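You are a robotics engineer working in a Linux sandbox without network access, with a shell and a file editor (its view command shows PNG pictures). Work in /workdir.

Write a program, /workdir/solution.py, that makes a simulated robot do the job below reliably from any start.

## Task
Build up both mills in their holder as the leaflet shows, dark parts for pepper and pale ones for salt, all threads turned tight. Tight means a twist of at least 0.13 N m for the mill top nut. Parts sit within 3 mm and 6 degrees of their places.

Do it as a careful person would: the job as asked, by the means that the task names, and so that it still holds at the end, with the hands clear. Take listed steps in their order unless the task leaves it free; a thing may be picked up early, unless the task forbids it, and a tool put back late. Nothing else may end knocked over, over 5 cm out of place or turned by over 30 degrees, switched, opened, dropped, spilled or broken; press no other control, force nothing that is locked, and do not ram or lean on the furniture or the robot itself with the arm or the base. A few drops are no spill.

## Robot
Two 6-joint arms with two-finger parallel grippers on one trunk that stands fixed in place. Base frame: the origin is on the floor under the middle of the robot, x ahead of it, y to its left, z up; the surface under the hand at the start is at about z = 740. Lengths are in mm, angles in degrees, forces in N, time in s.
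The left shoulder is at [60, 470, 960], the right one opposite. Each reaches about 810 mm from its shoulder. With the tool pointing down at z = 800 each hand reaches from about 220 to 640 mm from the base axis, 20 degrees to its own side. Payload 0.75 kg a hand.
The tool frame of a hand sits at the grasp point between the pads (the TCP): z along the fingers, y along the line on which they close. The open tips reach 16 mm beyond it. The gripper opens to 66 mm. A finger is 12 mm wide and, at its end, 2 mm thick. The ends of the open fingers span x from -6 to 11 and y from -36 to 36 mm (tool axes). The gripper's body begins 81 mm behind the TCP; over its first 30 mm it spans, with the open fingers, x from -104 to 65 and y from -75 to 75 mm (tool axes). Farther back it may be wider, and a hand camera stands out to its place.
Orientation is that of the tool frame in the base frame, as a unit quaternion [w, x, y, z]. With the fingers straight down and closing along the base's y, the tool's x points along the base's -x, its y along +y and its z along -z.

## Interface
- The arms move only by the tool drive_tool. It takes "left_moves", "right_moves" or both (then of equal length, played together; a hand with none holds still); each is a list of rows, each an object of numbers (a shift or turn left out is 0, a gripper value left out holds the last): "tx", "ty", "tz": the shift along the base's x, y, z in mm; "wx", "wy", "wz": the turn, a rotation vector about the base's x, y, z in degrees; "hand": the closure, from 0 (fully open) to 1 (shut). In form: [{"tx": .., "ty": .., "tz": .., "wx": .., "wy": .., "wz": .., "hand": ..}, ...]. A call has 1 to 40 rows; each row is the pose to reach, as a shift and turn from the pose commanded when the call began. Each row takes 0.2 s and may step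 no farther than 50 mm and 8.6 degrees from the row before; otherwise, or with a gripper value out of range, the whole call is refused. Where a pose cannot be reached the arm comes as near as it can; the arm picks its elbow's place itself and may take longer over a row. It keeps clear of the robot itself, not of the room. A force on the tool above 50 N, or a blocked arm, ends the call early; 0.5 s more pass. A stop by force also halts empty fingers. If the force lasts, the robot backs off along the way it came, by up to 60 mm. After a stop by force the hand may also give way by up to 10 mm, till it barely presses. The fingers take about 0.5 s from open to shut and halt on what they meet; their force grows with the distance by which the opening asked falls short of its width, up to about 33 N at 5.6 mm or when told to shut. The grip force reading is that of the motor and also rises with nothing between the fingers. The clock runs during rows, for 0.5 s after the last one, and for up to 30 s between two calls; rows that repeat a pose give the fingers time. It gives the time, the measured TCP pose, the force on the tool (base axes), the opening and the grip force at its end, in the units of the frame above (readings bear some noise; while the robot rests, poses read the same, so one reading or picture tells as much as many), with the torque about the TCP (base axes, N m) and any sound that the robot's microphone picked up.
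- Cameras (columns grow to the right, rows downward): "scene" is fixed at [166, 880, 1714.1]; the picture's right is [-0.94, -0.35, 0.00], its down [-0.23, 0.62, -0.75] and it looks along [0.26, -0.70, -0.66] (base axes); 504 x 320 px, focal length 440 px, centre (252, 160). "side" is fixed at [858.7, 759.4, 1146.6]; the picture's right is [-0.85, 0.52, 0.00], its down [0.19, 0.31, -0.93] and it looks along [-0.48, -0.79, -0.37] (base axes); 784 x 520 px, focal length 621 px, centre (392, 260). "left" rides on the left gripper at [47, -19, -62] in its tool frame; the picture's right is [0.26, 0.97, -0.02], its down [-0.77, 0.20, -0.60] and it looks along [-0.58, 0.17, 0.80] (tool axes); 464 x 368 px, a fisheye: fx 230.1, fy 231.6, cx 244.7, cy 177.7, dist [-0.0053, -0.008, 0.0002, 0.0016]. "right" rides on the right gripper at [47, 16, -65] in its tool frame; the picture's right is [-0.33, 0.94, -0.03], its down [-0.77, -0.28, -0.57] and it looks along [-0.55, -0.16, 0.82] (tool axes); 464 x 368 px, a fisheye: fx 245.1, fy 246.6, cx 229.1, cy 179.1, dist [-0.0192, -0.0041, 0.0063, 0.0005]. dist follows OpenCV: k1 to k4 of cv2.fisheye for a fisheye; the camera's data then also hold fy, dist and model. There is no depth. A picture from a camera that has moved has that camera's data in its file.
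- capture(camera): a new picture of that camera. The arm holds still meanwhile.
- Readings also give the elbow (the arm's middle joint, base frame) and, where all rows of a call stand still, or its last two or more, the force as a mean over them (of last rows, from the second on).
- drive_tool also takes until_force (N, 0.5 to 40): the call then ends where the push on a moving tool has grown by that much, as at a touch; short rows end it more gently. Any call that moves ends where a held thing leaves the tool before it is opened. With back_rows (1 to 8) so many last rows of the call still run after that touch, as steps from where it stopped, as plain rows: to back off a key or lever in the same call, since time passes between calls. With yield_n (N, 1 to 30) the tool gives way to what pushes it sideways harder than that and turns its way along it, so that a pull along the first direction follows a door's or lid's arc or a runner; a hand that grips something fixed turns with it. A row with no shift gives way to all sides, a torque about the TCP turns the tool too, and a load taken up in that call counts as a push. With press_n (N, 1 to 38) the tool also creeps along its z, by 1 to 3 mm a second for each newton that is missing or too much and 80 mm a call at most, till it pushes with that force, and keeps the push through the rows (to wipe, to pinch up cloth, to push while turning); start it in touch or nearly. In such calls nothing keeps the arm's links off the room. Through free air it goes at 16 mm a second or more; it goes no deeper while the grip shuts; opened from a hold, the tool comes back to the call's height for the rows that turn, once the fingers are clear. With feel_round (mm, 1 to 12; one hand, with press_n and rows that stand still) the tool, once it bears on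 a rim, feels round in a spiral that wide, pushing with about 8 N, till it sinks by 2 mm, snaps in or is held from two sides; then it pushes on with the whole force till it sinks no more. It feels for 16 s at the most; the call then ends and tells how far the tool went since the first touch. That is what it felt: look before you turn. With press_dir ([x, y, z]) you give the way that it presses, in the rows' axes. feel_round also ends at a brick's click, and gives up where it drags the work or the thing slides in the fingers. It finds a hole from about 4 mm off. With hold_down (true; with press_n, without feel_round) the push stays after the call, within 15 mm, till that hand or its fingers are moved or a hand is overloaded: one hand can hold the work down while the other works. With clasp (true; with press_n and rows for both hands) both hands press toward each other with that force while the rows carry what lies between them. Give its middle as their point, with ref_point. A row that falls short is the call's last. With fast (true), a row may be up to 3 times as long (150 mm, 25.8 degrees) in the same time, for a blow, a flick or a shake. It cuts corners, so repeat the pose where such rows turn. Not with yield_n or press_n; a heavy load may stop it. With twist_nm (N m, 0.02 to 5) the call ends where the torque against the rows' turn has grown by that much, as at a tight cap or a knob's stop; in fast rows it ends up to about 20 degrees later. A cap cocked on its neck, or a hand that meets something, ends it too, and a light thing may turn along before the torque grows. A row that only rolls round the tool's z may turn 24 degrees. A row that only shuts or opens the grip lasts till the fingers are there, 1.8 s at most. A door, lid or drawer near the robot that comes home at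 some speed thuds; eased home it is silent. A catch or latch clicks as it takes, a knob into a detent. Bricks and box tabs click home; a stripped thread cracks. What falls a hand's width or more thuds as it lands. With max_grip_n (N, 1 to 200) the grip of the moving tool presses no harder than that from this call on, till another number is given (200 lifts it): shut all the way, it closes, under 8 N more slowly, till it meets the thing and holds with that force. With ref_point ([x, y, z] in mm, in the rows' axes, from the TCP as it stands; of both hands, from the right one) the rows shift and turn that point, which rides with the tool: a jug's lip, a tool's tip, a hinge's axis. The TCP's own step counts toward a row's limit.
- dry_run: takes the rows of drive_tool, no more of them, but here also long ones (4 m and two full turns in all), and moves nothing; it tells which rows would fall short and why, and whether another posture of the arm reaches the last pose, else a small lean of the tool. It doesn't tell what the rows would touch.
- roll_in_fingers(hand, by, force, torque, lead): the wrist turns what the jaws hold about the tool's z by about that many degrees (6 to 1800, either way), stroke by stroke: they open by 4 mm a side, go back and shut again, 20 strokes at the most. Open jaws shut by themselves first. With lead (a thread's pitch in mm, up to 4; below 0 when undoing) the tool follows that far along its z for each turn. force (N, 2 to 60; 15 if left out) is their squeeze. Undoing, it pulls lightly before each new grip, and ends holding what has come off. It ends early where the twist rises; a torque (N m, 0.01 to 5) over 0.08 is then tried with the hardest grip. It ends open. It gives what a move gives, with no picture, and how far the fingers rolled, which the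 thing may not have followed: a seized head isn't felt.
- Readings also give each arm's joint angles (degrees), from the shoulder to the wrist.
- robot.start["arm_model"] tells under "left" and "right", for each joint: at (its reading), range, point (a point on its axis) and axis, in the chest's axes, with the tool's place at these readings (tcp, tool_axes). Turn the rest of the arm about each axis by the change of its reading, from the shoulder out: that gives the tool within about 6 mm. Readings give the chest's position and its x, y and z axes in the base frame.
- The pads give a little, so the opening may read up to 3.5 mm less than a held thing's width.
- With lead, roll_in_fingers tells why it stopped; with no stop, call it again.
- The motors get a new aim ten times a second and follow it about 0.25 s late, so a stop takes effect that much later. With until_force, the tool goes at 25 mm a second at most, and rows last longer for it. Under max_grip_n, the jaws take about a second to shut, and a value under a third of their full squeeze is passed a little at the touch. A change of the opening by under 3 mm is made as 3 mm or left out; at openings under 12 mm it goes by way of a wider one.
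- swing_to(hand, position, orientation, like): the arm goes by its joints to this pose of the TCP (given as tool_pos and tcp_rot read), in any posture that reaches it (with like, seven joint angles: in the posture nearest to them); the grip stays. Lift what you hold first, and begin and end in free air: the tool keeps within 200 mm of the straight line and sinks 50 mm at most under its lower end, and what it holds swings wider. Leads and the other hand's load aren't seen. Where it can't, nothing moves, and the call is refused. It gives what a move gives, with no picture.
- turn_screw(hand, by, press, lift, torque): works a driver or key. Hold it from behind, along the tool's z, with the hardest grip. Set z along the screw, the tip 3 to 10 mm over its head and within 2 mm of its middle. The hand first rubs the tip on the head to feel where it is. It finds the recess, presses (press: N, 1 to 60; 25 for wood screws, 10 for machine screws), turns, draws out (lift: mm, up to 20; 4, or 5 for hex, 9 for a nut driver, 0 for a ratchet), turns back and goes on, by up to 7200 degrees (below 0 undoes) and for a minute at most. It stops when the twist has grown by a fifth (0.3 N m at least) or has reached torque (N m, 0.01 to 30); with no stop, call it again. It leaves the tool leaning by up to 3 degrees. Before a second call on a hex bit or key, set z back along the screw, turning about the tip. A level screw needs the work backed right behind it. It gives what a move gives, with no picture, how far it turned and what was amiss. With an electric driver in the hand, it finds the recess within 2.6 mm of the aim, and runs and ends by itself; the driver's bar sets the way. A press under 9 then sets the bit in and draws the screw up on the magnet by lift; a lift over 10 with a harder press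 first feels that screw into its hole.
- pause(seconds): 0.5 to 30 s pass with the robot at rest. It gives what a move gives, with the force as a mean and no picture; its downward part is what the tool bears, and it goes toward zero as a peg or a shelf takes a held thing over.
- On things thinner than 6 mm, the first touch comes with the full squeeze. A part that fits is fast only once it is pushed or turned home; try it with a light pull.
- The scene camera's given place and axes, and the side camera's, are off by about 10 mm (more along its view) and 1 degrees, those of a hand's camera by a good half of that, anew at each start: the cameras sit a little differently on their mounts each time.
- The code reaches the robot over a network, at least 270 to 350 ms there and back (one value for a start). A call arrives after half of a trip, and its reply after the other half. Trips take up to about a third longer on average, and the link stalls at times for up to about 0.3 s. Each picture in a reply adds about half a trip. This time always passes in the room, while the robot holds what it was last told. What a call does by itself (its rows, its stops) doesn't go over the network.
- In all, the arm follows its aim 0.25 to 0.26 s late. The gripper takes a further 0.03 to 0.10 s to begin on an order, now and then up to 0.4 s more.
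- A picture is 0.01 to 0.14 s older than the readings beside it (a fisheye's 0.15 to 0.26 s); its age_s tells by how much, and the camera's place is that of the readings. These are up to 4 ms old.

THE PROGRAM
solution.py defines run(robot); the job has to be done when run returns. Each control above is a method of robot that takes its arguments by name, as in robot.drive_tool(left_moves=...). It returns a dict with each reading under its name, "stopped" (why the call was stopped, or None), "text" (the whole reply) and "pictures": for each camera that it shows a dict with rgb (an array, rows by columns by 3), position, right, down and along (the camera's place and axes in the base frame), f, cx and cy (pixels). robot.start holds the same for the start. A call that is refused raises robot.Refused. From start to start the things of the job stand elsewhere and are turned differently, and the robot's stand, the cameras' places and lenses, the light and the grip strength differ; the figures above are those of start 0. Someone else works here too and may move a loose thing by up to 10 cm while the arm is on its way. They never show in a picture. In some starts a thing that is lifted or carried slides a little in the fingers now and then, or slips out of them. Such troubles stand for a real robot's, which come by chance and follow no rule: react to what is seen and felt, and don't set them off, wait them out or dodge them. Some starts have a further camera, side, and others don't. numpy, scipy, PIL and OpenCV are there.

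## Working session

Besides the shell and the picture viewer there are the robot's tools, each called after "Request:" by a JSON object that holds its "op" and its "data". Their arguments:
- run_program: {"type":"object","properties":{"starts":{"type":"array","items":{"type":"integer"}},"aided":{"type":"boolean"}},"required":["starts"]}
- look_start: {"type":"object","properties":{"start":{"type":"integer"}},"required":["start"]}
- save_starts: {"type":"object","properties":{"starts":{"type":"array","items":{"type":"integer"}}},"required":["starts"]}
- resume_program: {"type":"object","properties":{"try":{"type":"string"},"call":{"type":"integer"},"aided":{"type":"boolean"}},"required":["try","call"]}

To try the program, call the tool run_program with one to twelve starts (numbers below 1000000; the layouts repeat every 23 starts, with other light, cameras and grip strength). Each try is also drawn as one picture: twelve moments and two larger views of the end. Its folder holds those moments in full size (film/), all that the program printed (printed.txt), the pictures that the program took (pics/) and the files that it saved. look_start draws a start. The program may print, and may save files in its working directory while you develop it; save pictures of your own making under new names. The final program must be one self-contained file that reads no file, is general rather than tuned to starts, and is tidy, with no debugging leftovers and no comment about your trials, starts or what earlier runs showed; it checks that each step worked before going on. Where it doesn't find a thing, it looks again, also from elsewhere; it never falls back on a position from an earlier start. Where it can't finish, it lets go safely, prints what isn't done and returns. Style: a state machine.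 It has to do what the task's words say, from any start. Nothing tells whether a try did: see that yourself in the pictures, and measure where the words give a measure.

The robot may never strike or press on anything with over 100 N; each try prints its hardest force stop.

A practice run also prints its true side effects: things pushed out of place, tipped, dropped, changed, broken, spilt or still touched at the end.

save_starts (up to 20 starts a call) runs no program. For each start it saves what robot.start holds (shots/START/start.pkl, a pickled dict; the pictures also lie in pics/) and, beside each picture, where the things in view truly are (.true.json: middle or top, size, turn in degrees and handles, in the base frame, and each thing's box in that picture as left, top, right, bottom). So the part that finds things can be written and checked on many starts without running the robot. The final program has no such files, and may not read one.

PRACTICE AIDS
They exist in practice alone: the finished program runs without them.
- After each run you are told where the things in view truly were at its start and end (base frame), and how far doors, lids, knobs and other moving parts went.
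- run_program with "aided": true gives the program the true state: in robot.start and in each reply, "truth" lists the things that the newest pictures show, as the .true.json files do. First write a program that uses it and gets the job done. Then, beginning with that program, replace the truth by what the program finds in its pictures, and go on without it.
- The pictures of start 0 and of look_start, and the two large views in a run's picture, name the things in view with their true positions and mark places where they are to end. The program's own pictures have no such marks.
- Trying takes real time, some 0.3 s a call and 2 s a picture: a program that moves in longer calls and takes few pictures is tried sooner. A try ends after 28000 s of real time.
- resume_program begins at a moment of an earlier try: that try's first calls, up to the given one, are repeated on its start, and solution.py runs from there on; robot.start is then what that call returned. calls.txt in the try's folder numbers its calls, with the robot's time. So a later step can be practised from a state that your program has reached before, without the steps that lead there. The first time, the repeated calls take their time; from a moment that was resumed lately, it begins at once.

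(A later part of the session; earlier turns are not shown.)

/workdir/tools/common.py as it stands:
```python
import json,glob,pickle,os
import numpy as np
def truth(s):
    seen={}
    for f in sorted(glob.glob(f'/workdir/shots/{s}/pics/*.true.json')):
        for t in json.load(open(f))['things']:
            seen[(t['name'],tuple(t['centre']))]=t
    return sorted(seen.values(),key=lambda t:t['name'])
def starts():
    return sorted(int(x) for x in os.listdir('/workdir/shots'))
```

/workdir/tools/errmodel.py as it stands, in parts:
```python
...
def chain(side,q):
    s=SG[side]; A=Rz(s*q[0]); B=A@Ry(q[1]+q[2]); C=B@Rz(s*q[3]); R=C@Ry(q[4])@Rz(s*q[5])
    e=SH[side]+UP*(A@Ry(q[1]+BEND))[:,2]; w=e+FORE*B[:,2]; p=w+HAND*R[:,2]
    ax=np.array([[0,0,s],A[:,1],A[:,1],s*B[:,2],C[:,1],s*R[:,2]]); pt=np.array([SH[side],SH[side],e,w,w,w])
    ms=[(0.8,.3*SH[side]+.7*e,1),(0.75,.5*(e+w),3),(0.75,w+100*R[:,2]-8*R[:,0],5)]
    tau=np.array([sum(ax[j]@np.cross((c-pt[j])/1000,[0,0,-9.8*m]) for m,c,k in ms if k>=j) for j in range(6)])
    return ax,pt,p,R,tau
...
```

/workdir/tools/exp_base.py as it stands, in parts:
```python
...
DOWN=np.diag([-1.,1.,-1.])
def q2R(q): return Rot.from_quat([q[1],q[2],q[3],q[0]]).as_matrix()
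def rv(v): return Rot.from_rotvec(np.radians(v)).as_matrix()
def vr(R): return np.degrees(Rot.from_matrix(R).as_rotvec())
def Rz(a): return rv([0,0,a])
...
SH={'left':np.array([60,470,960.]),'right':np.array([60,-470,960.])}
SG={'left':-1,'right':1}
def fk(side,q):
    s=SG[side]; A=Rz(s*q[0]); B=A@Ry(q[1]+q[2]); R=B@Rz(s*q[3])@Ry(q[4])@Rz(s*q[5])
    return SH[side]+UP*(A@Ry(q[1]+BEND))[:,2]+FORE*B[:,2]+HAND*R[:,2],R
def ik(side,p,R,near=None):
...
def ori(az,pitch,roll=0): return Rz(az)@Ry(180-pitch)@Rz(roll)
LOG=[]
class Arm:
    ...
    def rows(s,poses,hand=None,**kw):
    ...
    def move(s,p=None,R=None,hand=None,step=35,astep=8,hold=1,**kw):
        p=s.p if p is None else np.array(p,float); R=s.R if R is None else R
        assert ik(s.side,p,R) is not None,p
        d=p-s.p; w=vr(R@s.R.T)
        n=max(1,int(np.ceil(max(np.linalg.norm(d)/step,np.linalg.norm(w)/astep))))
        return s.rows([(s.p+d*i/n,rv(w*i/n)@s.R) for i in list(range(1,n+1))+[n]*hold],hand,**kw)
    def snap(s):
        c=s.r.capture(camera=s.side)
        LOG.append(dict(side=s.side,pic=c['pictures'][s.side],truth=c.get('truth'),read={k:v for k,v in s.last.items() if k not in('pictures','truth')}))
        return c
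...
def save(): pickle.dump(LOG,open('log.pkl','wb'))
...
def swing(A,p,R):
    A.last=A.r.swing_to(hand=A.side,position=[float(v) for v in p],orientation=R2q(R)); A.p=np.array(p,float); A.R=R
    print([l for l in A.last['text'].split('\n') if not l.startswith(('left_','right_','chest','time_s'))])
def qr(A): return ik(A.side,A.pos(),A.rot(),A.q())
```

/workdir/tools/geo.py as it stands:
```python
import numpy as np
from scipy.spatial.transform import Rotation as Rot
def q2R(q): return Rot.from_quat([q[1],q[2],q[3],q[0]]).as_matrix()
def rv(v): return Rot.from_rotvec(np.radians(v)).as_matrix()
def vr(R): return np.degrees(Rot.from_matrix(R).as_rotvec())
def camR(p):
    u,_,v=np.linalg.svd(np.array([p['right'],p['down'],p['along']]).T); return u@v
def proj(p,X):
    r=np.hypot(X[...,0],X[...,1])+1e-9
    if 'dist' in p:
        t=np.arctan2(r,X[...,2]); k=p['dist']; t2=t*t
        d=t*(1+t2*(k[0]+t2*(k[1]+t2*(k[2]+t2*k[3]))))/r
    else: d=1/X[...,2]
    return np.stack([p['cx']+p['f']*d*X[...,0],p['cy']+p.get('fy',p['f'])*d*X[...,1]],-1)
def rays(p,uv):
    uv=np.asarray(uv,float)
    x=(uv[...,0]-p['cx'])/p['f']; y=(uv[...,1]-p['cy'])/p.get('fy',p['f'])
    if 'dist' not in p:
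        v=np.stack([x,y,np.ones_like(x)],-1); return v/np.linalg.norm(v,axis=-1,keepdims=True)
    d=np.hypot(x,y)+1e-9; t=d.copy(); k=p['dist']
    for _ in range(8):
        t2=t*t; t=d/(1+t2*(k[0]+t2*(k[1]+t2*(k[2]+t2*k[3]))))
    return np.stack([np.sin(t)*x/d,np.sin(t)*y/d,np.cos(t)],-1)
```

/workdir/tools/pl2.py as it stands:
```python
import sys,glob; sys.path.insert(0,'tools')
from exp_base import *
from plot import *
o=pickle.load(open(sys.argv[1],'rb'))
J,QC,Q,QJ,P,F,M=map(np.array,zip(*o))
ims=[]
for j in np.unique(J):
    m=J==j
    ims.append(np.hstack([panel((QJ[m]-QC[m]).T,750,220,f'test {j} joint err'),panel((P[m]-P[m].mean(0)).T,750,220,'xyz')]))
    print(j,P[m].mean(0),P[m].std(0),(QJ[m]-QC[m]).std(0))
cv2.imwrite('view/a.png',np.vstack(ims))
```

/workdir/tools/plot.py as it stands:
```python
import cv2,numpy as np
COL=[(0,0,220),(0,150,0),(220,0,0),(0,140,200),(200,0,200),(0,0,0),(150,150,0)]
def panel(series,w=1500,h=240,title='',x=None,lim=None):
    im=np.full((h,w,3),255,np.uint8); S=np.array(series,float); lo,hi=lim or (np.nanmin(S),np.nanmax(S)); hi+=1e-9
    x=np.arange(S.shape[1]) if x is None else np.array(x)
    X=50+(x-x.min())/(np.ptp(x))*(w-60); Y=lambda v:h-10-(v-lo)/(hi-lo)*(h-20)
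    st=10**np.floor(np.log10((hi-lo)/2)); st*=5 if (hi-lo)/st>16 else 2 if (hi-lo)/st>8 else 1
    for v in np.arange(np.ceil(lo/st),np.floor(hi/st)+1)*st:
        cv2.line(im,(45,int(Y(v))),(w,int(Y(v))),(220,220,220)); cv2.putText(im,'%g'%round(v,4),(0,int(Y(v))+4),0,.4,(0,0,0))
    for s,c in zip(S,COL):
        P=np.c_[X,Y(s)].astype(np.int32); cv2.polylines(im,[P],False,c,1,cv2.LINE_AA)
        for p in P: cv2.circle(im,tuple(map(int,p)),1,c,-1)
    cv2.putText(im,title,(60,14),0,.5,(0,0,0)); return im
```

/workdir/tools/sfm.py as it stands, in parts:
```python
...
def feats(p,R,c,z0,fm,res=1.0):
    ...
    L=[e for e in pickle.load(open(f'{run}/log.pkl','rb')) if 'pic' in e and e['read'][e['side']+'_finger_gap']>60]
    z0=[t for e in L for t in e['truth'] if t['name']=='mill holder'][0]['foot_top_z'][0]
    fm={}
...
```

```bash
cd /workdir; python3 tools/pl2.py runs/008_start5/out.pkl
```

```text
0 [-1.3  -0.93 -4.31] [0.42 0.51 0.58] [0.06 0.11 0.16 0.09 0.08 0.13]
1 [-0.4 -0.6 -4.1] [0. 0. 0.] [0. 0. 0. 0. 0. 0.]
2 [-0.4  -0.65 -4.19] [0.   0.05 0.02] [0. 0. 0. 0. 0. 0.]
3 [-0.98 -1.31 -4.5 ] [0.28 0.41 0.6 ] [0.05 0.06 0.12 0.05 0.08 0.07]
4 [-1.37 -1.5  -4.19] [0.53 0.59 0.96] [0.06 0.16 0.19 0.08 0.14 0.15]
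5 [-1.33 -0.99 -3.89] [0.23 0.32 0.43] [0.   0.07 0.08 0.07 0.08 0.1 ]
```

View /workdir/view/a.png

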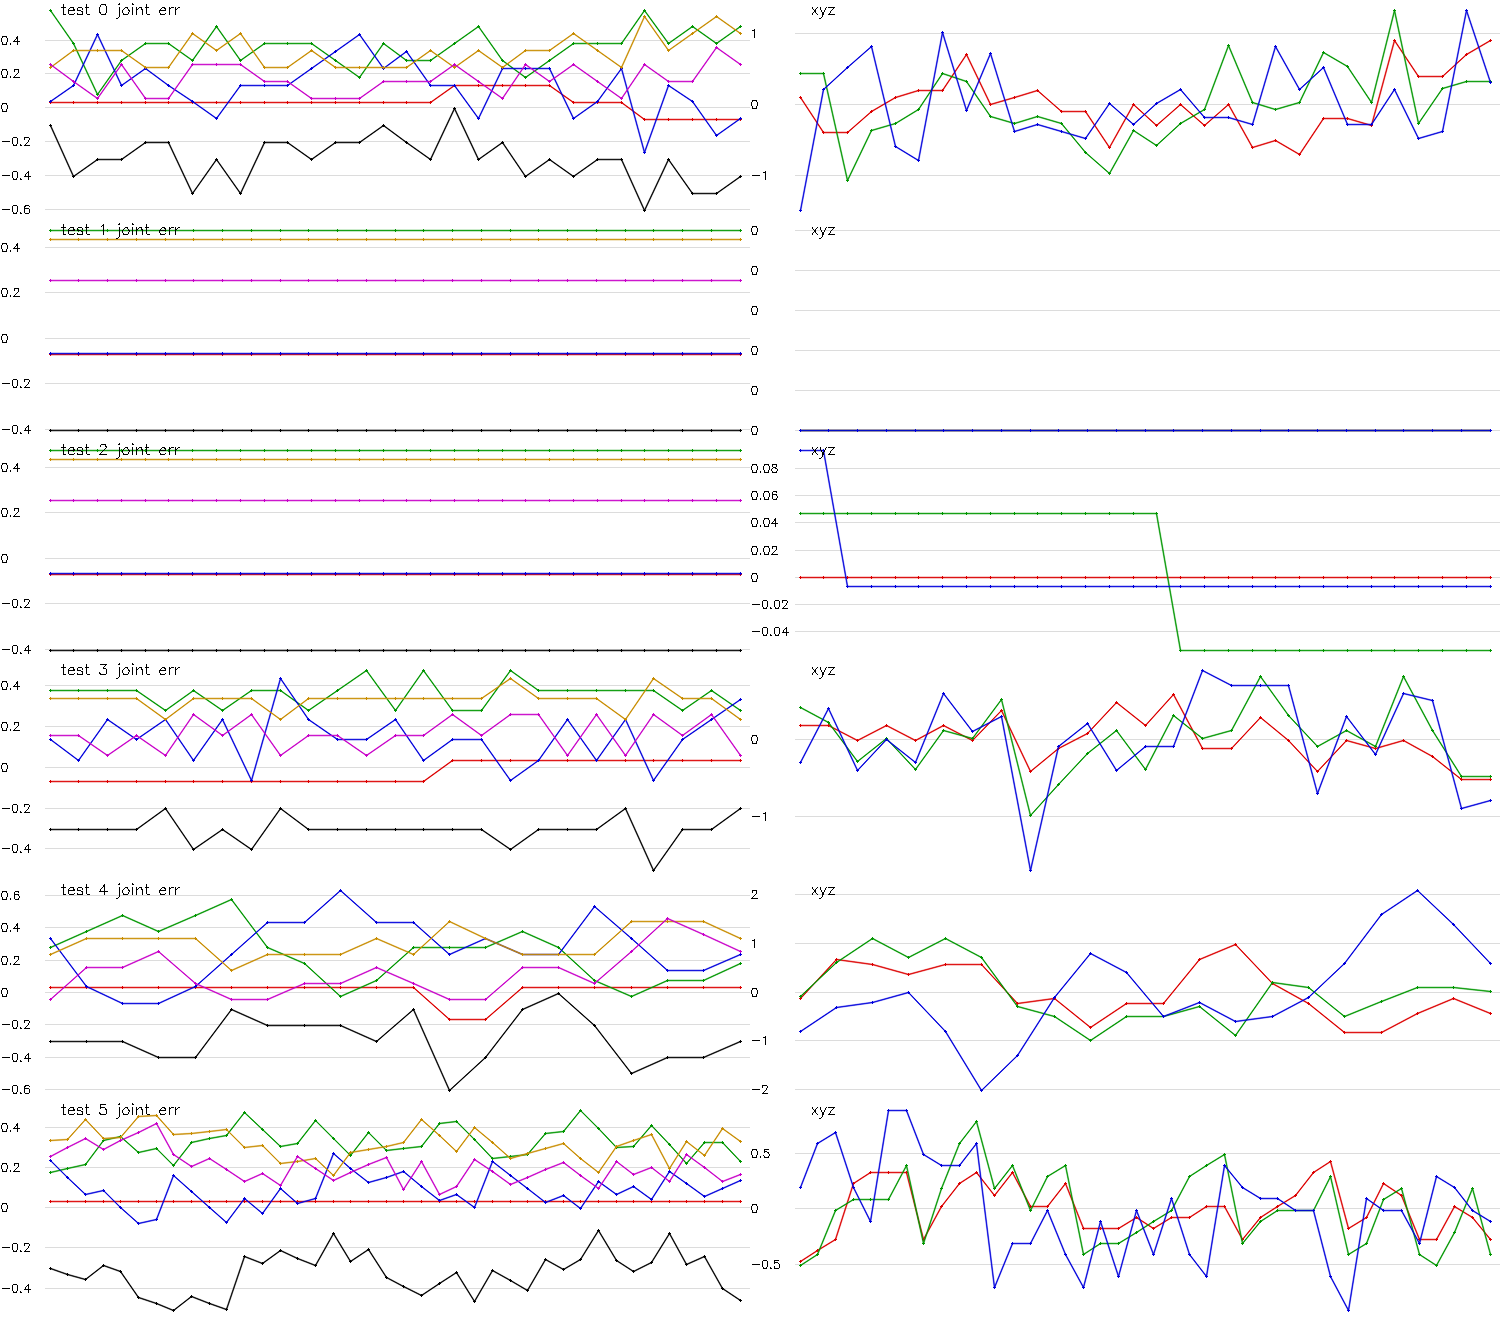

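```bash
cd /workdir; cat > tools/cal2.py <<'E'
import sys; sys.path.insert(0,'/workdir/tools')
from sfm import *
from errmodel import chain
import os
run=sys.argv[1]
L,Rs,cs,cnt,z0=pickle.load(open(f'{run}/sfm.pkl','rb'))
if not os.path.exists(f'{run}/m.pkl'):
    fm={}
    for side in('left','right'):
        a=np.array([e['pic']['rgb'][...,0].astype(int)-e['pic']['rgb'][...,2] for e in L if e['side']==side])
        fm[side]=cv2.erode((np.percentile(a,90,axis=0)>35).astype(np.uint8),np.ones((5,5)))
    t=time.time()
    F=[feats(e['pic'],R,c,z0,fm[e['side']]) for e,R,c in zip(L,Rs,cs)]; print(time.time()-t,len(F[0][0]))
    M=[]
    for i in range(len(F)):
        for j in range(i):
            a,b=F[i],F[j]
            D=(a[2]**2).sum(1)[:,None]+(b[2]**2).sum(1)[None]-2*a[2]@b[2].T
            o=np.argpartition(D,1,axis=1)[:,:2]; r=np.arange(len(D)); ok=(D[r,o[:,0]]<.5*D[r,o[:,1]])&(D[r,o[:,0]]<5e4)&(D.argmin(0)[o[:,0]]==r)
            for x,y in zip(r[ok],o[ok,0]): M.append(np.r_[i,j,a[1][x],b[1][y]])
    pickle.dump(np.array(M),open(f'{run}/m.pkl','wb'))
M=pickle.load(open(f'{run}/m.pkl','rb')); I,J=M[:,0].astype(int),M[:,1].astype(int); print(len(M))
sd=np.array([e['side']=='right' for e in L]).astype(int)
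mount={};Q=[];T=[]
for side in('left','right'):
    es=[e for e in L if e['side']==side]
    mount[side]=(Rot.from_matrix([q2R(e['read'][side+'_tcp_rot']).T@camR(e['pic']) for e in es]),np.array([q2R(e['read'][side+'_tcp_rot']).T@(e['pic']['position']-e['read'][side+'_tool_pos']) for e in es]))
    print('mount spread',np.degrees((mount[side][0]*mount[side][0].mean().inv()).as_rotvec()).std(0),mount[side][1].std(0))
    mount[side]=mount[side][0].mean().as_matrix(),mount[side][1].mean(0)
for e in L:
    s=e['side']; R=camR(e['pic'])@mount[s][0].T; q=ik(s,e['pic']['position']-R@mount[s][1],R); Q.append(q); T.append(chain(s,q)[4])
names=dict(X=6,O=6,T=3,W=2,C=4,K=4,S=6,Ln=2,B=2); off=dict(zip(names,np.r_[0,np.cumsum(list(names.values()))])); N=sum(names.values())
def cams(x):
    x=x.reshape(2,N); Rs=[];cs=[]
    for e,q,t,k in zip(L,Q,T,sd):
        g=lambda n:x[k,off[n]:off[n]+names[n]]; s=e['side']
        qq=q+g('O')+np.r_[0,g('C'),0]*t+g('S')*(q-[30,25,75,0,85,0])/100+np.r_[0,0,0,g('B'),0]*np.tanh(t/.03)
        ax,pt,p,R,_=chain(s,qq); W=rv(np.r_[g('W'),0])
        p=p+g('Ln')[0]*(pt[2]-pt[1])/300*0+g('Ln')[1]*(pt[3]-pt[2])/300
        p=SH[s]+W@(p-SH[s])+g('T'); R=W@R
        Rs.append(R@rv(g('X')[:3])@mount[s][0]); cs.append(p+R@(mount[s][1]+g('X')[3:]))
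    return np.array(Rs),np.array(cs)
def lens(v,K):
    t=np.arccos(v[:,2:3].clip(-1,1)); u=v[:,:2]/np.linalg.norm(v[:,:2],axis=1,keepdims=True)*t
    u=u*(1+K[:,:1]/100+K[:,1:2]/100*t*t)+K[:,2:]/245; t=np.linalg.norm(u,axis=1,keepdims=True)
    return np.c_[u/t*np.sin(t),np.cos(t)]
def epi(x,pts=False):
    Rs,cs=cams(x); K=x.reshape(2,N)[:,off['K']:off['K']+4]
    a=np.einsum('nij,nj->ni',Rs[I],lens(M[:,2:5],K[sd[I]])); b=np.einsum('nij,nj->ni',Rs[J],lens(M[:,5:8],K[sd[J]])); d=cs[J]-cs[I]
    n=np.cross(a,b)
    if pts:
        ta=(np.cross(d,b)*n).sum(1)/(n*n).sum(1); return cs[I]+a*ta[:,None],np.linalg.norm(n,axis=1)
    return 245*(n*d).sum(1)/np.sqrt((np.cross(a,d)**2).sum(1)+(np.cross(b,d)**2).sum(1))
sig=dict(X=[.5]*3+[4]*3,O=[1,1,1,2,2,3],T=[10]*3,W=[1,1],C=[.3,.5,2,2],K=[1,1,3,3],S=[2]*6,Ln=[2,2],B=[.5,.5])
x=np.zeros(2*N)
for use in sys.argv[2:]:
    use=use.split(',')
    S=np.tile(np.concatenate([np.array(sig[n])*(n in use) for n in names]),2); idx=np.nonzero(S)[0]; x[S==0]=0
    for it in range(4):
        r=epi(x); Jm=np.array([(epi(x+np.eye(2*N)[k]*1e-3)-r)/1e-3 for k in idx]).T; dx=np.zeros(len(idx))
        for k in range(15):
            rr=r+Jm@dx; sc=max(.5,2*np.median(abs(rr))); w=1/(1+(rr/sc)**2)/sc**2/10
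            dx=np.linalg.solve(Jm.T@(Jm*w[:,None])+np.diag(S[idx]**-2),-Jm.T@(w*r)-x[idx]/S[idx]**2)
        x[idx]+=dx
    r=epi(x); P,sn=epi(x,True); ok=(abs(r)<1)&(sn>.25)&(abs(P[:,2]-z0)<25)&((P[:,0]<400))
    co=least_squares(lambda c:P[ok,2]-z0-c[0]-np.radians(c[1])*(P[ok,0]-350)-np.radians(c[2])*P[ok,1],np.zeros(3),loss='soft_l1',f_scale=.3)
    print(use,'med %.4f'%np.median(abs(r)),'cost %.1f'%np.log(1+(r/.5)**2).sum(),'table',ok.sum(),co.x,np.median(abs(co.fun)).round(2))
    for k in range(2): print('    ',*[f'{n}{x[k*N+off[n]:k*N+off[n]+names[n]]}' for n in use])
pickle.dump((L,*cams(x),z0),open(f'{run}/cal.pkl','wb'))
E
export OMP_NUM_THREADS=1; for s in 2 5; do python3 tools/cal2.py runs/005_start$s X,O,T X,O,T,C X,O,T,C,K X,O,T,C,B X,O,T,C,W,S,Ln,K,B > /tmp/o$s.txt & done; wait; cat /tmp/o2.txt /tmp/o5.txt
```

```text
27.08306121826172 1088
20545
mount spread [0.05 0.04 0.05] [0.14 0.15 0.15]
mount spread [0.05 0.05 0.05] [0.16 0.12 0.16]
['X', 'O', 'T'] med 1.1267 cost 79974.9 table 1475 [ 0.23  0.47 -0.12] 0.98
     X[ 0.23  0.3  -0.02  5.62 -2.42 -1.57] O[-0.39 -0.44  0.3   0.83  0.57  0.86] T[-0.06  1.37 -1.46]
     X[ 0.2   0.48 -0.11  0.02 -0.1  -4.86] O[-0.4  -0.41  0.66  1.71 -0.6  -3.95] T[ 0.06 -1.37  1.46]
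['X', 'O', 'T', 'C'] med 1.1339 cost 80024.7 table 1471 [-1.25  0.4  -0.12] 0.95
     X[ 0.23  0.34 -0.02  5.49 -2.38 -1.48] O[-0.4  -0.41  0.36  0.83  0.52  0.84] T[-0.02  1.91 -2.63] C[-0.   -0.03 -0.14  0.13]
     X[ 0.19  0.48 -0.11  0.06 -0.08 -3.55] O[-0.41  0.04  0.51  1.72 -0.69 -3.96] T[ 0.02 -1.91  2.63] C[-0.04  0.01  0.23  0.21]
['X', 'O', 'T', 'C', 'K'] med 1.1307 cost 80036.3 table 1469 [-3.34  0.48 -0.16] 1.18
     X[ 0.13  0.09 -0.02  6.51 -2.39 -2.53] O[-0.43 -0.52  0.35  0.87  0.48  0.84] T[ 0.03  1.36 -3.13] C[0.01 0.   0.2  0.42] K[-0.9   0.12 -0.57 -1.48]
     X[ 0.19  0.22 -0.11  0.6   0.18 -4.2 ] O[-0.43 -0.    0.48  1.74 -0.81 -4.02] T[-0.02 -1.37  3.13] C[-0.02  0.05  0.5   0.56] K[-0.79  0.12 -0.24 -1.83]
['X', 'O', 'T', 'C', 'B'] med 1.1347 cost 80009.4 table 1461 [-1.37  0.4  -0.11] 0.96
     X[ 0.23  0.33 -0.02  5.52 -2.37 -1.52] O[-0.41 -0.41  0.35  0.83  0.53  0.83] T[-0.01  1.96 -2.71] C[-0.   -0.03 -0.13  0.25] B[-0.   -0.03]
     X[ 0.19  0.47 -0.11  0.05 -0.14 -3.45] O[-0.41  0.04  0.49  1.71 -0.7  -3.96] T[ 0.01 -1.96  2.71] C[-0.04  0.01  0.34  0.31] B[-0.02 -0.02]
['X', 'O', 'T', 'C', 'W', 'S', 'Ln', 'K', 'B'] med 1.1312 cost 80001.9 table 1479 [-3.53  0.27 -0.  ] 1.23
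     X[ 0.12  0.13 -0.02  6.43 -2.41 -1.81] O[-0.28 -0.1   0.22  0.87  0.37  0.86] T[-0.27  3.04 -2.04] C[-0.01  0.09  0.34  0.99] W[-0.31 -0.21] S[-0.36  0.63  0.09 -0.35  0.29 -0.09] Ln[0.   0.65] K[-1.24  0.1  -0.64 -1.66] B[0.02 0.  ]
     X[ 0.18  0.26 -0.11  0.43  0.28 -4.16] O[-0.32  0.13  0.17  1.72 -0.83 -4.03] T[ 0.27 -3.04  2.04] C[0.02 0.1  0.28 0.66] W[0.65 0.2 ] S[-0.3  -0.22  0.08 -0.5  -0.07 -0.08] Ln[0.   0.48] K[-0.92  0.08 -0.33 -1.93] B[-0.   -0.02]
26.594030618667603 1052
21533
mount spread [0.06 0.05 0.05] [0.19 0.24 0.17]
mount spread [0.04 0.05 0.04] [0.19 0.16 0.17]
['X', 'O', 'T'] med 0.7143 cost 73441.4 table 1649 [0.34 0.04 0.  ] 1.09
     X[ 0.31 -0.35  0.04 -1.31  2.1   0.34] O[-0.22  0.03  0.23  2.    0.9  -2.25] T[3.74 0.91 2.19]
     X[-0.33  0.22 -0.13 -6.29  3.67 -5.45] O[ 0.39  0.25 -0.54 -2.42  1.7  -1.6 ] T[-3.74 -0.91 -2.2 ]
['X', 'O', 'T', 'C'] med 0.7172 cost 73442.7 table 1650 [-0.12  0.02 -0.  ] 1.1
     X[ 0.31 -0.34  0.04 -1.32  2.15 -0.17] O[-0.23 -0.05  0.3   2.    0.92 -2.26] T[3.75 0.97 0.91] C[ 0.   -0.02 -0.14 -0.02]
     X[-0.33  0.23 -0.13 -6.31  3.72 -4.66] O[ 0.39  0.41 -0.37 -2.43  1.65 -1.6 ] T[-3.75 -0.97 -0.91] C[-0.01 -0.06  0.2   0.19]
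['X', 'O', 'T', 'C', 'K'] med 0.7104 cost 73371.0 table 1646 [-1.57  0.06 -0.03] 1.09
     X[ 0.22 -0.25  0.03  0.34  2.18 -1.01] O[-0.24 -0.09  0.15  2.02  0.94 -2.2 ] T[3.79 0.6  0.44] C[0.01 0.03 0.11 0.13] K[-0.83  0.29 -0.99  0.28]
     X[-0.24 -0.03 -0.13 -6.21  3.7  -5.13] O[ 0.38  0.47 -0.34 -2.41  1.57 -1.59] T[-3.79 -0.59 -0.44] C[-0.   -0.05  0.36  0.41] K[-0.39  0.04  0.23 -1.62]
['X', 'O', 'T', 'C', 'B'] med 0.7166 cost 73438.5 table 1652 [-0.07  0.02  0.  ] 1.1
     X[ 0.31 -0.35  0.04 -1.28  2.16 -0.26] O[-0.22 -0.05  0.28  2.    0.94 -2.26] T[3.76 1.   0.82] C[ 0.   -0.02 -0.12  0.05] B[-0.   -0.02]
     X[-0.33  0.23 -0.13 -6.3   3.72 -4.65] O[ 0.39  0.42 -0.38 -2.43  1.65 -1.6 ] T[-3.75 -1.   -0.82] C[-0.01 -0.06  0.2   0.2 ] B[ 0. -0.]
['X', 'O', 'T', 'C', 'W', 'S', 'Ln', 'K', 'B'] med 0.7077 cost 73298.9 table 1654 [-2.38 -0.21  0.07] 1.08
     X[ 0.21 -0.24  0.03 -0.61  2.22 -0.19] O[-0.19  0.14 -0.03  2.    0.89 -2.18] T[3.22 1.09 0.92] C[ 0.04  0.09 -0.08  0.52] W[-0.37 -0.22] S[-0.01  0.09  0.13 -0.69  0.08 -0.13] Ln[0.  0.6] K[-0.94  0.24 -0.79 -0.48] B[ 0.   -0.01]
     X[-0.19 -0.05 -0.13 -6.16  3.71 -4.9 ] O[ 0.34  0.42 -0.15 -2.41  1.58 -1.55] T[-3.22 -1.09 -0.92] C[-0.   -0.07 -0.04  0.5 ] W[0.22 0.22] S[ 0.07  0.05 -0.12 -0.65 -0.05 -0.06] Ln[0.   0.37] K[-0.49  0.05  0.4  -1.91] B[-0.  0.]
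```

```bash
cd /workdir; python3 - <<'E'
s=open('tools/cal2.py').read()
s=s.replace("Ln=2,B=2)","Ln=2,B=2,P=4,F=3)").replace("B=[.5,.5])","B=[.5,.5],P=[2]*4,F=[.2]*3)")
s=s.replace("        p=SH[s]+W@","        p=p+sum(np.radians(g('P')[j])*np.cross(ax[j+1],p-pt[j+1]) for j in range(4))\n        p=SH[s]+W@")
s=s.replace("        ax,pt,p,R,_=chain(s,qq)","        qq[:3]+=g('F')*e['fr']\n        ax,pt,p,R,_=chain(s,qq)")
s=s.replace("T.append(chain(s,q)[4])","T.append(chain(s,q)[4]); ax,pt,p,_,_=chain(s,q); e['fr']=np.array([ax[j]@(np.cross((p-pt[j])/1000,e['read'][s+'_contact_force'])+e['read'][s+'_moment']) for j in range(3)])")
s=s.replace("    for k in range(2): print('    '","    if len(M)>1 and (abs(r)>3).mean()>.1: m=(abs(r)<1.5)&(P[:,2]>z0-20)&(P[:,2]<z0+270)&(P[:,0]<950)&(sn>.1); M,I,J=M[m],I[m],J[m]; print(len(M)); continue\n    for k in range(2): print('    '")
s+='''
R0,c0=cams(x); out=[]
for i in range(len(L)):
    m=(I==i)|(J==i)
    if m.sum()<150: continue
    def f(y):
        global cams
        R=R0.copy();c=c0.copy();R[i]=rv(y[:3])@R[i];c[i]+=y[3:]
        cams=lambda x:(R,c)
        return epi(x)[m]
    g=least_squares(f,np.zeros(6),loss='soft_l1',f_scale=.3,max_nfev=6); out.append(np.r_[g.x,np.sqrt(np.diag(np.linalg.inv(g.jac.T@g.jac)))*.4,np.median(abs(g.fun)),np.median(abs(f(np.zeros(6))))])
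print('per picture',np.median(abs(np.array(out)),0))
'''
open('tools/cal3.py','w').write(s)
E
export OMP_NUM_THREADS=1; for s in 2 5; do python3 tools/cal3.py runs/005_start$s X,O,T X,O X,O,T,C X,O,T,C,P X,O,T,C,F X,O,T,C,K X,O,T,C > /tmp/o$s.txt & done; wait; cat /tmp/o2.txt /tmp/o5.txt
```

```text
20545
mount spread [0.05 0.04 0.05] [0.14 0.15 0.15]
mount spread [0.05 0.05 0.05] [0.16 0.12 0.16]
['X', 'O', 'T'] med 1.1267 cost 79974.9 table 1475 [ 0.23  0.47 -0.12] 0.98
9513
['X', 'O'] med 0.2857 cost 5061.2 table 1466 [-0.33  0.14  0.06] 0.94
     X[ 0.27  0.3  -0.02  5.59 -2.08 -1.93] O[-0.51 -0.07  0.2   0.8   0.63  0.85]
     X[ 0.21  0.54 -0.11 -0.31  0.04 -5.25] O[-0.47 -0.45  0.69  1.71 -0.6  -3.94]
['X', 'O', 'T', 'C'] med 0.2796 cost 4993.9 table 1469 [ 0.93  0.32 -0.02] 0.89
     X[ 0.26  0.32 -0.02  5.58 -2.21 -2.53] O[-0.4  -0.28  0.34  0.81  0.68  0.84] T[-0.03  1.26 -0.98] C[-0.   -0.06 -0.21 -0.03]
     X[ 0.24  0.51 -0.11 -0.07  0.21 -5.49] O[-0.4  -0.45  0.69  1.71 -0.57 -3.93] T[ 0.03 -1.26  0.98] C[-0.01 -0.02 -0.08 -0.07]
['X', 'O', 'T', 'C', 'P'] med 0.2776 cost 4983.5 table 1470 [1.3  0.32 0.  ] 0.91
     X[ 0.26  0.33 -0.02  5.53 -2.2  -2.62] O[-0.4  -0.04  0.1   0.78  0.66  0.85] T[ 0.01  1.17 -0.9 ] C[ 0.   -0.06 -0.22 -0.04] P[-0.3   0.27  0.09  0.07]
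     X[ 0.24  0.53 -0.11 -0.17  0.22 -5.69] O[-0.4  -0.06  0.2   1.73 -0.56 -3.93] T[-0.01 -1.17  0.9 ] C[-0.   -0.01 -0.1  -0.12] P[-0.45  0.52 -0.04  0.01]
['X', 'O', 'T', 'C', 'F'] med 0.2813 cost 4987.4 table 1471 [ 0.82  0.31 -0.02] 0.89
     X[ 0.26  0.33 -0.02  5.52 -2.17 -2.49] O[-0.39 -0.28  0.33  0.81  0.67  0.84] T[-0.02  1.23 -0.89] C[-0.   -0.05 -0.17 -0.03] F[ 0.02  0.   -0.  ]
     X[ 0.23  0.51 -0.11 -0.04  0.17 -5.43] O[-0.4  -0.46  0.73  1.71 -0.58 -3.92] T[ 0.02 -1.23  0.9 ] C[-0.   -0.02 -0.07 -0.06] F[ 0.   -0.01  0.  ]
['X', 'O', 'T', 'C', 'K'] med 0.2787 cost 4964.9 table 1468 [ 0.32  0.26 -0.06] 0.92
     X[ 0.15  0.17 -0.02  5.57 -2.03 -2.68] O[-0.42 -0.3   0.37  0.81  0.67  0.88] T[-0.06  0.97 -1.23] C[ 0.   -0.06 -0.13  0.05] K[-0.14  0.04 -0.53 -0.88]
     X[ 0.21  0.35 -0.12 -0.12  0.38 -5.64] O[-0.43 -0.4   0.69  1.73 -0.61 -3.97] T[ 0.06 -0.97  1.24] C[-0.   -0.01 -0.02  0.01] K[-0.19  0.12 -0.3  -0.88]
['X', 'O', 'T', 'C'] med 0.2796 cost 4993.9 table 1469 [ 0.93  0.32 -0.02] 0.89
     X[ 0.26  0.32 -0.02  5.58 -2.21 -2.53] O[-0.4  -0.28  0.34  0.81  0.68  0.84] T[-0.03  1.26 -0.98] C[-0.   -0.06 -0.21 -0.03]
     X[ 0.24  0.51 -0.11 -0.07  0.21 -5.49] O[-0.4  -0.45  0.69  1.71 -0.57 -3.93] T[ 0.03 -1.26  0.98] C[-0.01 -0.02 -0.08 -0.07]
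per picture [0.07 0.06 0.04 0.29 0.41 0.24 0.09 0.09 0.05 0.49 0.52 0.37 0.27 0.28]
21533
mount spread [0.06 0.05 0.05] [0.19 0.24 0.17]
mount spread [0.04 0.05 0.04] [0.19 0.16 0.17]
['X', 'O', 'T'] med 0.7143 cost 73441.4 table 1649 [0.34 0.04 0.  ] 1.09
10966
['X', 'O'] med 0.2638 cost 5364.5 table 1643 [ 0.53 -0.11 -0.17] 1.15
     X[ 0.38 -0.32  0.03 -1.56  2.64 -0.23] O[-0.72 -0.07  0.18  2.    1.02 -2.31]
     X[-0.33  0.24 -0.13 -6.51  3.64 -5.78] O[ 0.78  0.57 -0.61 -2.43  1.7  -1.6 ]
['X', 'O', 'T', 'C'] med 0.2571 cost 5254.6 table 1654 [ 0.47 -0.09  0.05] 1.04
     X[ 0.34 -0.33  0.04 -1.4   2.36 -0.98] O[-0.24  0.34  0.22  1.99  0.98 -2.27] T[3.8  0.64 2.62] C[-0.01 -0.05 -0.19 -0.09]
     X[-0.32  0.22 -0.13 -6.31  3.73 -5.81] O[ 0.38  0.3  -0.51 -2.43  1.76 -1.59] T[-3.8  -0.64 -2.62] C[-0.01 -0.03  0.01 -0.03]
['X', 'O', 'T', 'C', 'P'] med 0.2568 cost 5252.4 table 1658 [ 0.58 -0.11  0.04] 1.05
     X[ 0.34 -0.31  0.04 -1.47  2.36 -1.22] O[-0.24  0.31  0.28  2.    0.95 -2.27] T[3.81 0.59 2.26] C[-0.01 -0.05 -0.22 -0.13] P[ 0.04 -0.09 -0.03  0.11]
     X[-0.32  0.22 -0.13 -6.3   3.72 -5.8 ] O[ 0.38  0.01 -0.18 -2.42  1.75 -1.59] T[-3.81 -0.59 -2.26] C[-0.01 -0.02  0.03 -0.03] P[ 0.36 -0.38 -0.03  0.01]
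['X', 'O', 'T', 'C', 'F'] med 0.2565 cost 5239.1 table 1649 [ 0.41 -0.1   0.04] 1.04
     X[ 0.34 -0.33  0.04 -1.41  2.36 -0.93] O[-0.23  0.35  0.24  1.99  0.99 -2.27] T[3.78 0.65 2.57] C[-0.01 -0.06 -0.19 -0.08] F[-0.01  0.   -0.  ]
     X[-0.32  0.22 -0.13 -6.32  3.73 -5.87] O[ 0.38  0.32 -0.54 -2.43  1.75 -1.59] T[-3.78 -0.65 -2.57] C[-0.   -0.02  0.02 -0.05] F[ 0.02 -0.   -0.  ]
['X', 'O', 'T', 'C', 'K'] med 0.2522 cost 5205.4 table 1658 [-0.26 -0.15  0.03] 1.01
     X[ 0.29 -0.25  0.03 -1.3   2.38 -0.82] O[-0.25  0.35  0.18  1.99  0.98 -2.23] T[3.77 0.5  1.96] C[-0.01 -0.03 -0.15 -0.09] K[-0.07  0.12 -0.37  0.32]
     X[-0.31  0.   -0.14 -6.53  3.81 -5.98] O[ 0.37  0.45 -0.49 -2.42  1.7  -1.62] T[-3.77 -0.5  -1.96] C[-0.01 -0.04  0.08  0.08] K[-0.13  0.04 -0.18 -1.19]
['X', 'O', 'T', 'C'] med 0.2571 cost 5254.6 table 1654 [ 0.47 -0.09  0.05] 1.04
     X[ 0.34 -0.33  0.04 -1.4   2.36 -0.98] O[-0.24  0.34  0.22  1.99  0.98 -2.27] T[3.8  0.64 2.62] C[-0.01 -0.05 -0.19 -0.09]
     X[-0.32  0.22 -0.13 -6.31  3.73 -5.81] O[ 0.38  0.3  -0.51 -2.43  1.76 -1.59] T[-3.8  -0.64 -2.62] C[-0.01 -0.03  0.01 -0.03]
per picture [0.06 0.08 0.04 0.4  0.49 0.32 0.08 0.1  0.04 0.53 0.53 0.41 0.25 0.26]
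```

```bash
cd /workdir; python3 - <<'E'
import sys; sys.path.insert(0,'tools')
from exp_base import *
from geo import proj
from common import truth
import cv2
L,Rs,cs,z0=pickle.load(open('runs/005_start5/cal.pkl','rb'))
def ortho(k,o,u,v,w,h,res):
    a,b=np.meshgrid((np.arange(w)-w/2+.5)*res,-(np.arange(h)-h/2+.5)*res)
    X=o+a[...,None]*u+b[...,None]*v
    im=cv2.remap(L[k]['pic']['rgb'][...,::-1],(proj(L[k]['pic'],(X-cs[k])@Rs[k])-.5).astype(np.float32),None,cv2.INTER_CUBIC)
    for g in np.arange(-200,201,10):
        for hh in np.arange(-200,201,10): cv2.circle(im,(int(w/2+g/res),int(h/2+hh/res)),3 if g==0==hh else 1,(0,0,255),-1)
    return im
def best(o):
    sc=[]
    for k in range(len(L)):
        X=(o-cs[k])@Rs[k]; uv=proj(L[k]['pic'],X); c=np.array([170,150]) if L[k]['side']=='right' else np.array([230,150])
        sc.append(np.linalg.norm(X)+np.linalg.norm((o-cs[k])[:2])+2*max(0,np.linalg.norm(uv-c)-60))
    return np.argsort(sc)
T=truth(5); h=T[0]; a=np.radians(h['yaw']); u=np.array([np.cos(a),np.sin(a),0]); v=np.cross([0,0,1],u)
o=np.r_[h['centre'][:2],z0+20]
top=np.hstack([ortho(k,o,u,v,960,520,.25) for k in best(o)[:2]])
row=[]
for t in T:
    if t['name'].split()[-1] in('ring','head','guide'):
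        o=np.r_[t['centre'][:2],t['foot_top_z'][1]]; im=ortho(best(o)[0],o,np.array([0,-1,0]),np.array([1,0,0]),320,320,.2); cv2.putText(im,str(o),(0,15),0,.5,(0,0,0)); row.append(im)
cv2.imwrite('view/a.png',np.vstack([top,np.hstack(row)]))
E
```

```text
(no output)
```

View /workdir/view/a.png

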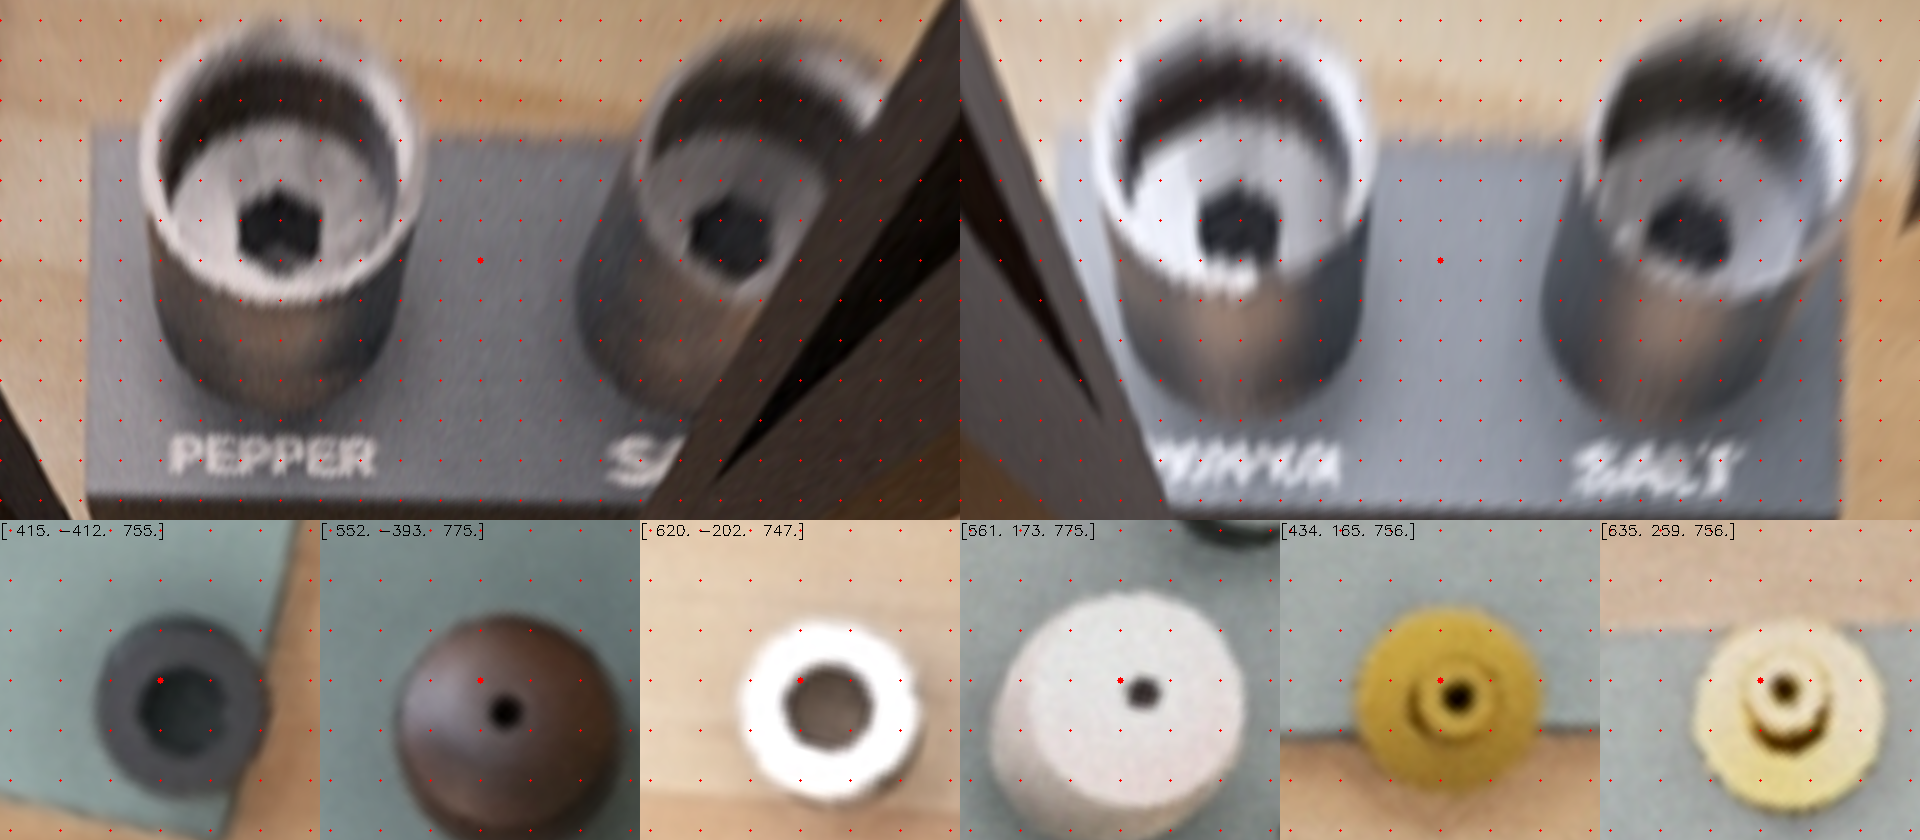

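```bash
cd /workdir; cat >> tools/exp_base.py <<'E'
Z=np.array([0,0,1.])
CAL={'left':(np.array([-0.24,0.29,0.07,1.99,0.98,-2.27]),np.array([3.8,0.64,2.62]),[0.34,-0.33,0.04,-1.4,2.36,-0.98]),'right':(np.array([0.38,0.25,-0.6,-2.43,1.76,-1.59]),np.array([-3.8,-0.64,-2.62]),[-0.32,0.22,-0.13,-6.31,3.73,-5.81])}
def tru(A):
    p,R=fk(A.side,qr(A)+CAL[A.side][0]); return p+CAL[A.side][1],R
def tocmd(A,p,R): return ik(A.side,np.array(p,float)-CAL[A.side][1],R)-CAL[A.side][0]-[0,.5,.3,0,0,0]
def jmove(A,p,R,hand=None,**kw):
    q1=tocmd(A,p,R); q0=ik(A.side,A.p,A.R)
    n=2
    while True:
        P=[fk(A.side,q0+(q1-q0)*t) for t in np.linspace(0,1,n+1)]
        if all(np.linalg.norm(a[0]-b[0])<30 and np.linalg.norm(vr(a[1]@b[1].T))<8 for a,b in zip(P,P[1:])) and abs(q1-q0).max()/n<12: break
        n+=1
    A.rows(P[1:]+P[-1:],hand,**kw)
def lmove(A,p,R,fix=0,step=15,**kw):
    A.move(*fk(A.side,tocmd(A,p,R)),step=step,**kw)
    for i in range(fix):
        e=p-tru(A)[0]
        if np.linalg.norm(e)<.8: break
        A.move(A.p+e)
def W(x,y,z): return np.array([x-3.8+y*.006,y-4.8,z])
def pick(A,c,az,pitch,grip=200,top=990,tip=6):
    Q=ori(az,pitch); g=c-tip*Q[:,2]-2.5*Q[:,0]
    jmove(A,np.r_[g[:2],top],Q,hand=0); lmove(A,g+25*Z,Q,2); A.snap(); A.move(A.p-22*Z,step=8); A.move(A.p+g-tru(A)[0]); A.snap()
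    A.move(hand=1,max_grip_n=grip); print('pick',tru(A)[0]-g,A.last[A.side+'_finger_gap'],A.last[A.side+'_finger_force']); A.snap()
    lmove(A,np.r_[g[:2],top],Q)
    return g,Q
def put(A,g,Q,top=990):
    jmove(A,np.r_[g[:2],top],Q); lmove(A,g+25*Z,Q,2); A.move(A.p-22*Z,step=8); A.move(A.p+g-tru(A)[0]); A.move(hand=0); lmove(A,np.r_[g[:2],top],Q)
def home(A): jmove(A,[300,-SG[A.side]*280,1000],ori(SG[A.side]*40,10))
E
cat tools/exp_base.py > solution.py; cat >> solution.py <<'E'
def run(robot):
    t0=time.time()
    L=Arm(robot,'left'); R=Arm(robot,'right')
    swing(L,[300,280,1000],DOWN); swing(R,[300,-280,1000],DOWN)
    def look(A,tag):
        A.last=robot.pause(seconds=.5); A.snap(); LOG[-1]['tag']=tag
    def show(A,B,tag,pitch,drop):
        s=SG[A.side]
        jmove(A,[380,0,940+drop/2],ori(s*20,pitch)); look(A,tag+' own')
        Q=ori(-s*75,35)
        jmove(B,np.array([380,0,940])-(55+drop/2)*(Q@[-.58,0,.8]),Q); look(B,tag+' side')
        home(B)
        jmove(A,[380,-s*drop*.8,1020],ori(s*100,75+0*pitch)@Rz(0)) if 0 else jmove(A,[360,-s*(10+drop),1050],ori(s*85,80))
        Q=ori(-s*85,50); p,T=tru(A); c=p+(drop+10)*(T@ori(0,pitch).T@-Z)
        jmove(B,c-65*(Q@[-.58,0,.8])-25*Z,Q); look(B,tag+' under')
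        home(B); jmove(A,[380,0,1050],ori(s*40,pitch))
    try:
        for A,B,tag,c,az,pitch,drop in((R,L,'nut',W(434,-246,750),10,0,0),(R,L,'ring',W(415,-412,749),10,0,0),(R,L,'head',W(552,-393,758),10,0,10),(L,R,'guide',W(434,165,754),-30,0,0),(L,R,'spring',W(448,342,752),-20,0,10),(R,L,'body',W(504,-240,825),40,0,80),(L,R,'shaft',W(622,142,870),-40,25,110)):
            top=960+drop*.8
            g,Q=pick(A,c,az,pitch,top=top,tip=8); show(A,B,tag,pitch,drop); put(A,g,Q,top); home(A)
    finally: save(); print(time.time()-t0)
E
```

```text
(no output)
```

Request:
{"op": "run_program", "data": {"starts": [5], "aided": true}}

```text
start 5: the program crashed; ended at 46 s after 24 calls; force stops 0; side effects: mills knob salt is still touched; picture: runs/009_start5/film.png
truly, at the start (base frame, mm): mill holder middle [512.0, -58.0, 746.0], turned -82.0 degrees; pepper grinder shaft middle [612.0, -284.0, 818.0], turned 159.0 degrees; pepper grinder ring middle [415.0, -412.0, 747.0], turned 97.0 degrees; mill spring middle [448.0, 342.0, 745.0], turned -91.0 degrees; pepper mill body middle [561.0, 306.0, 792.0], turned -24.0 degrees; shaft guide middle [434.0, 165.0, 748.0], turned -140.0 degrees; pepper mill head middle [552.0, -393.0, 757.0], turned 127.0 degrees; salt grinder shaft middle [622.0, 142.0, 818.0], turned -30.0 degrees; salt grinder ring middle [620.0, -202.0, 739.0], turned -46.0 degrees; mill spring middle [524.0, -289.0, 753.0], turned -73.0 degrees; salt mill body middle [504.0, -240.0, 792.0], turned 28.0 degrees; shaft guide middle [635.0, 259.0, 748.0], turned -159.0 degrees; salt mill head middle [561.0, 173.0, 757.0], turned 160.0 degrees; mill top nut middle [564.0, 237.0, 749.0], turned -170.0 degrees; mill top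 nut middle [434.0, -246.0, 749.0], turned 71.0 degrees; parts board middle [542.0, 208.0, 742.0], turned -88.0 degrees
truly, at the end (base frame, mm): mill holder middle [512.0, -58.0, 746.0], turned -82.0 degrees; pepper grinder shaft middle [612.0, -284.0, 818.0], turned 159.0 degrees; pepper grinder ring middle [415.0, -412.0, 747.0], turned 97.0 degrees; mill spring middle [448.0, 342.0, 745.0], turned -91.0 degrees; pepper mill body middle [561.0, 306.0, 792.0], turned -24.0 degrees; shaft guide middle [434.0, 165.0, 748.0], turned -140.0 degrees; pepper mill head middle [552.0, -393.0, 757.0], turned 127.0 degrees; salt grinder shaft middle [622.0, 142.0, 818.0], turned -30.0 degrees; salt grinder ring middle [620.0, -202.0, 739.0], turned -46.0 degrees; mill spring middle [524.0, -289.0, 753.0], turned -73.0 degrees; salt mill body middle [504.0, -240.0, 792.0], turned 28.0 degrees; shaft guide middle [635.0, 259.0, 748.0], turned -159.0 degrees; salt mill head middle [561.0, 173.0, 757.0], turned 160.0 degrees; mill top nut middle [564.0, 237.0, 749.0], turned -170.0 degrees; mill top nut middle [366.0, 6.0, 1034.0], turned 169.0 degrees; parts board middle [542.0, 208.0, 742.0], turned -88.0 degrees
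[]
[]
pick [-1.23  0.07 -0.34] 23.6 33.6
   >> ['left hand out of reach, approached as far as the arm can: row 11 (row 11: the arm would meet the other arm; short by 16.0 mm and 5.0 degrees)']
43.503655195236206
Traceback (most recent call last):
  File "solution.py", line 120, in run
    g,Q=pick(A,c,az,pitch,top=top,tip=8); show(A,B,tag,pitch,drop); put(A,g,Q,top); home(A)
                                          ~~~~^^^^^^^^^^^^^^^^^^^^
  File "solution.py", line 116, in show
    home(B); jmove(A,[380,0,1050],ori(s*40,pitch))
             ~~~~~^^^^^^^^^^^^^^^^^^^^^^^^^^^^^^^^
  File "solution.py", line 78, in jmove
    q1=tocmd(A,p,R); q0=ik(A.side,A.p,A.R)
  File "solution.py", line 76, in tocmd
    def tocmd(A,p,R): return ik(A.side,np.array(p,float)-CAL[A.side][1],R)-CAL[A.side][0]-[0,.5,.3,0,0,0]
                             ~~~~~~~~~~~~~~~~~~~~~~~~~~~~~~~~~~~~~~~~~~~~~^~~~~~~~~~~~~~~
TypeError: unsupported operand type(s) for -: 'NoneType' and 'float'
```

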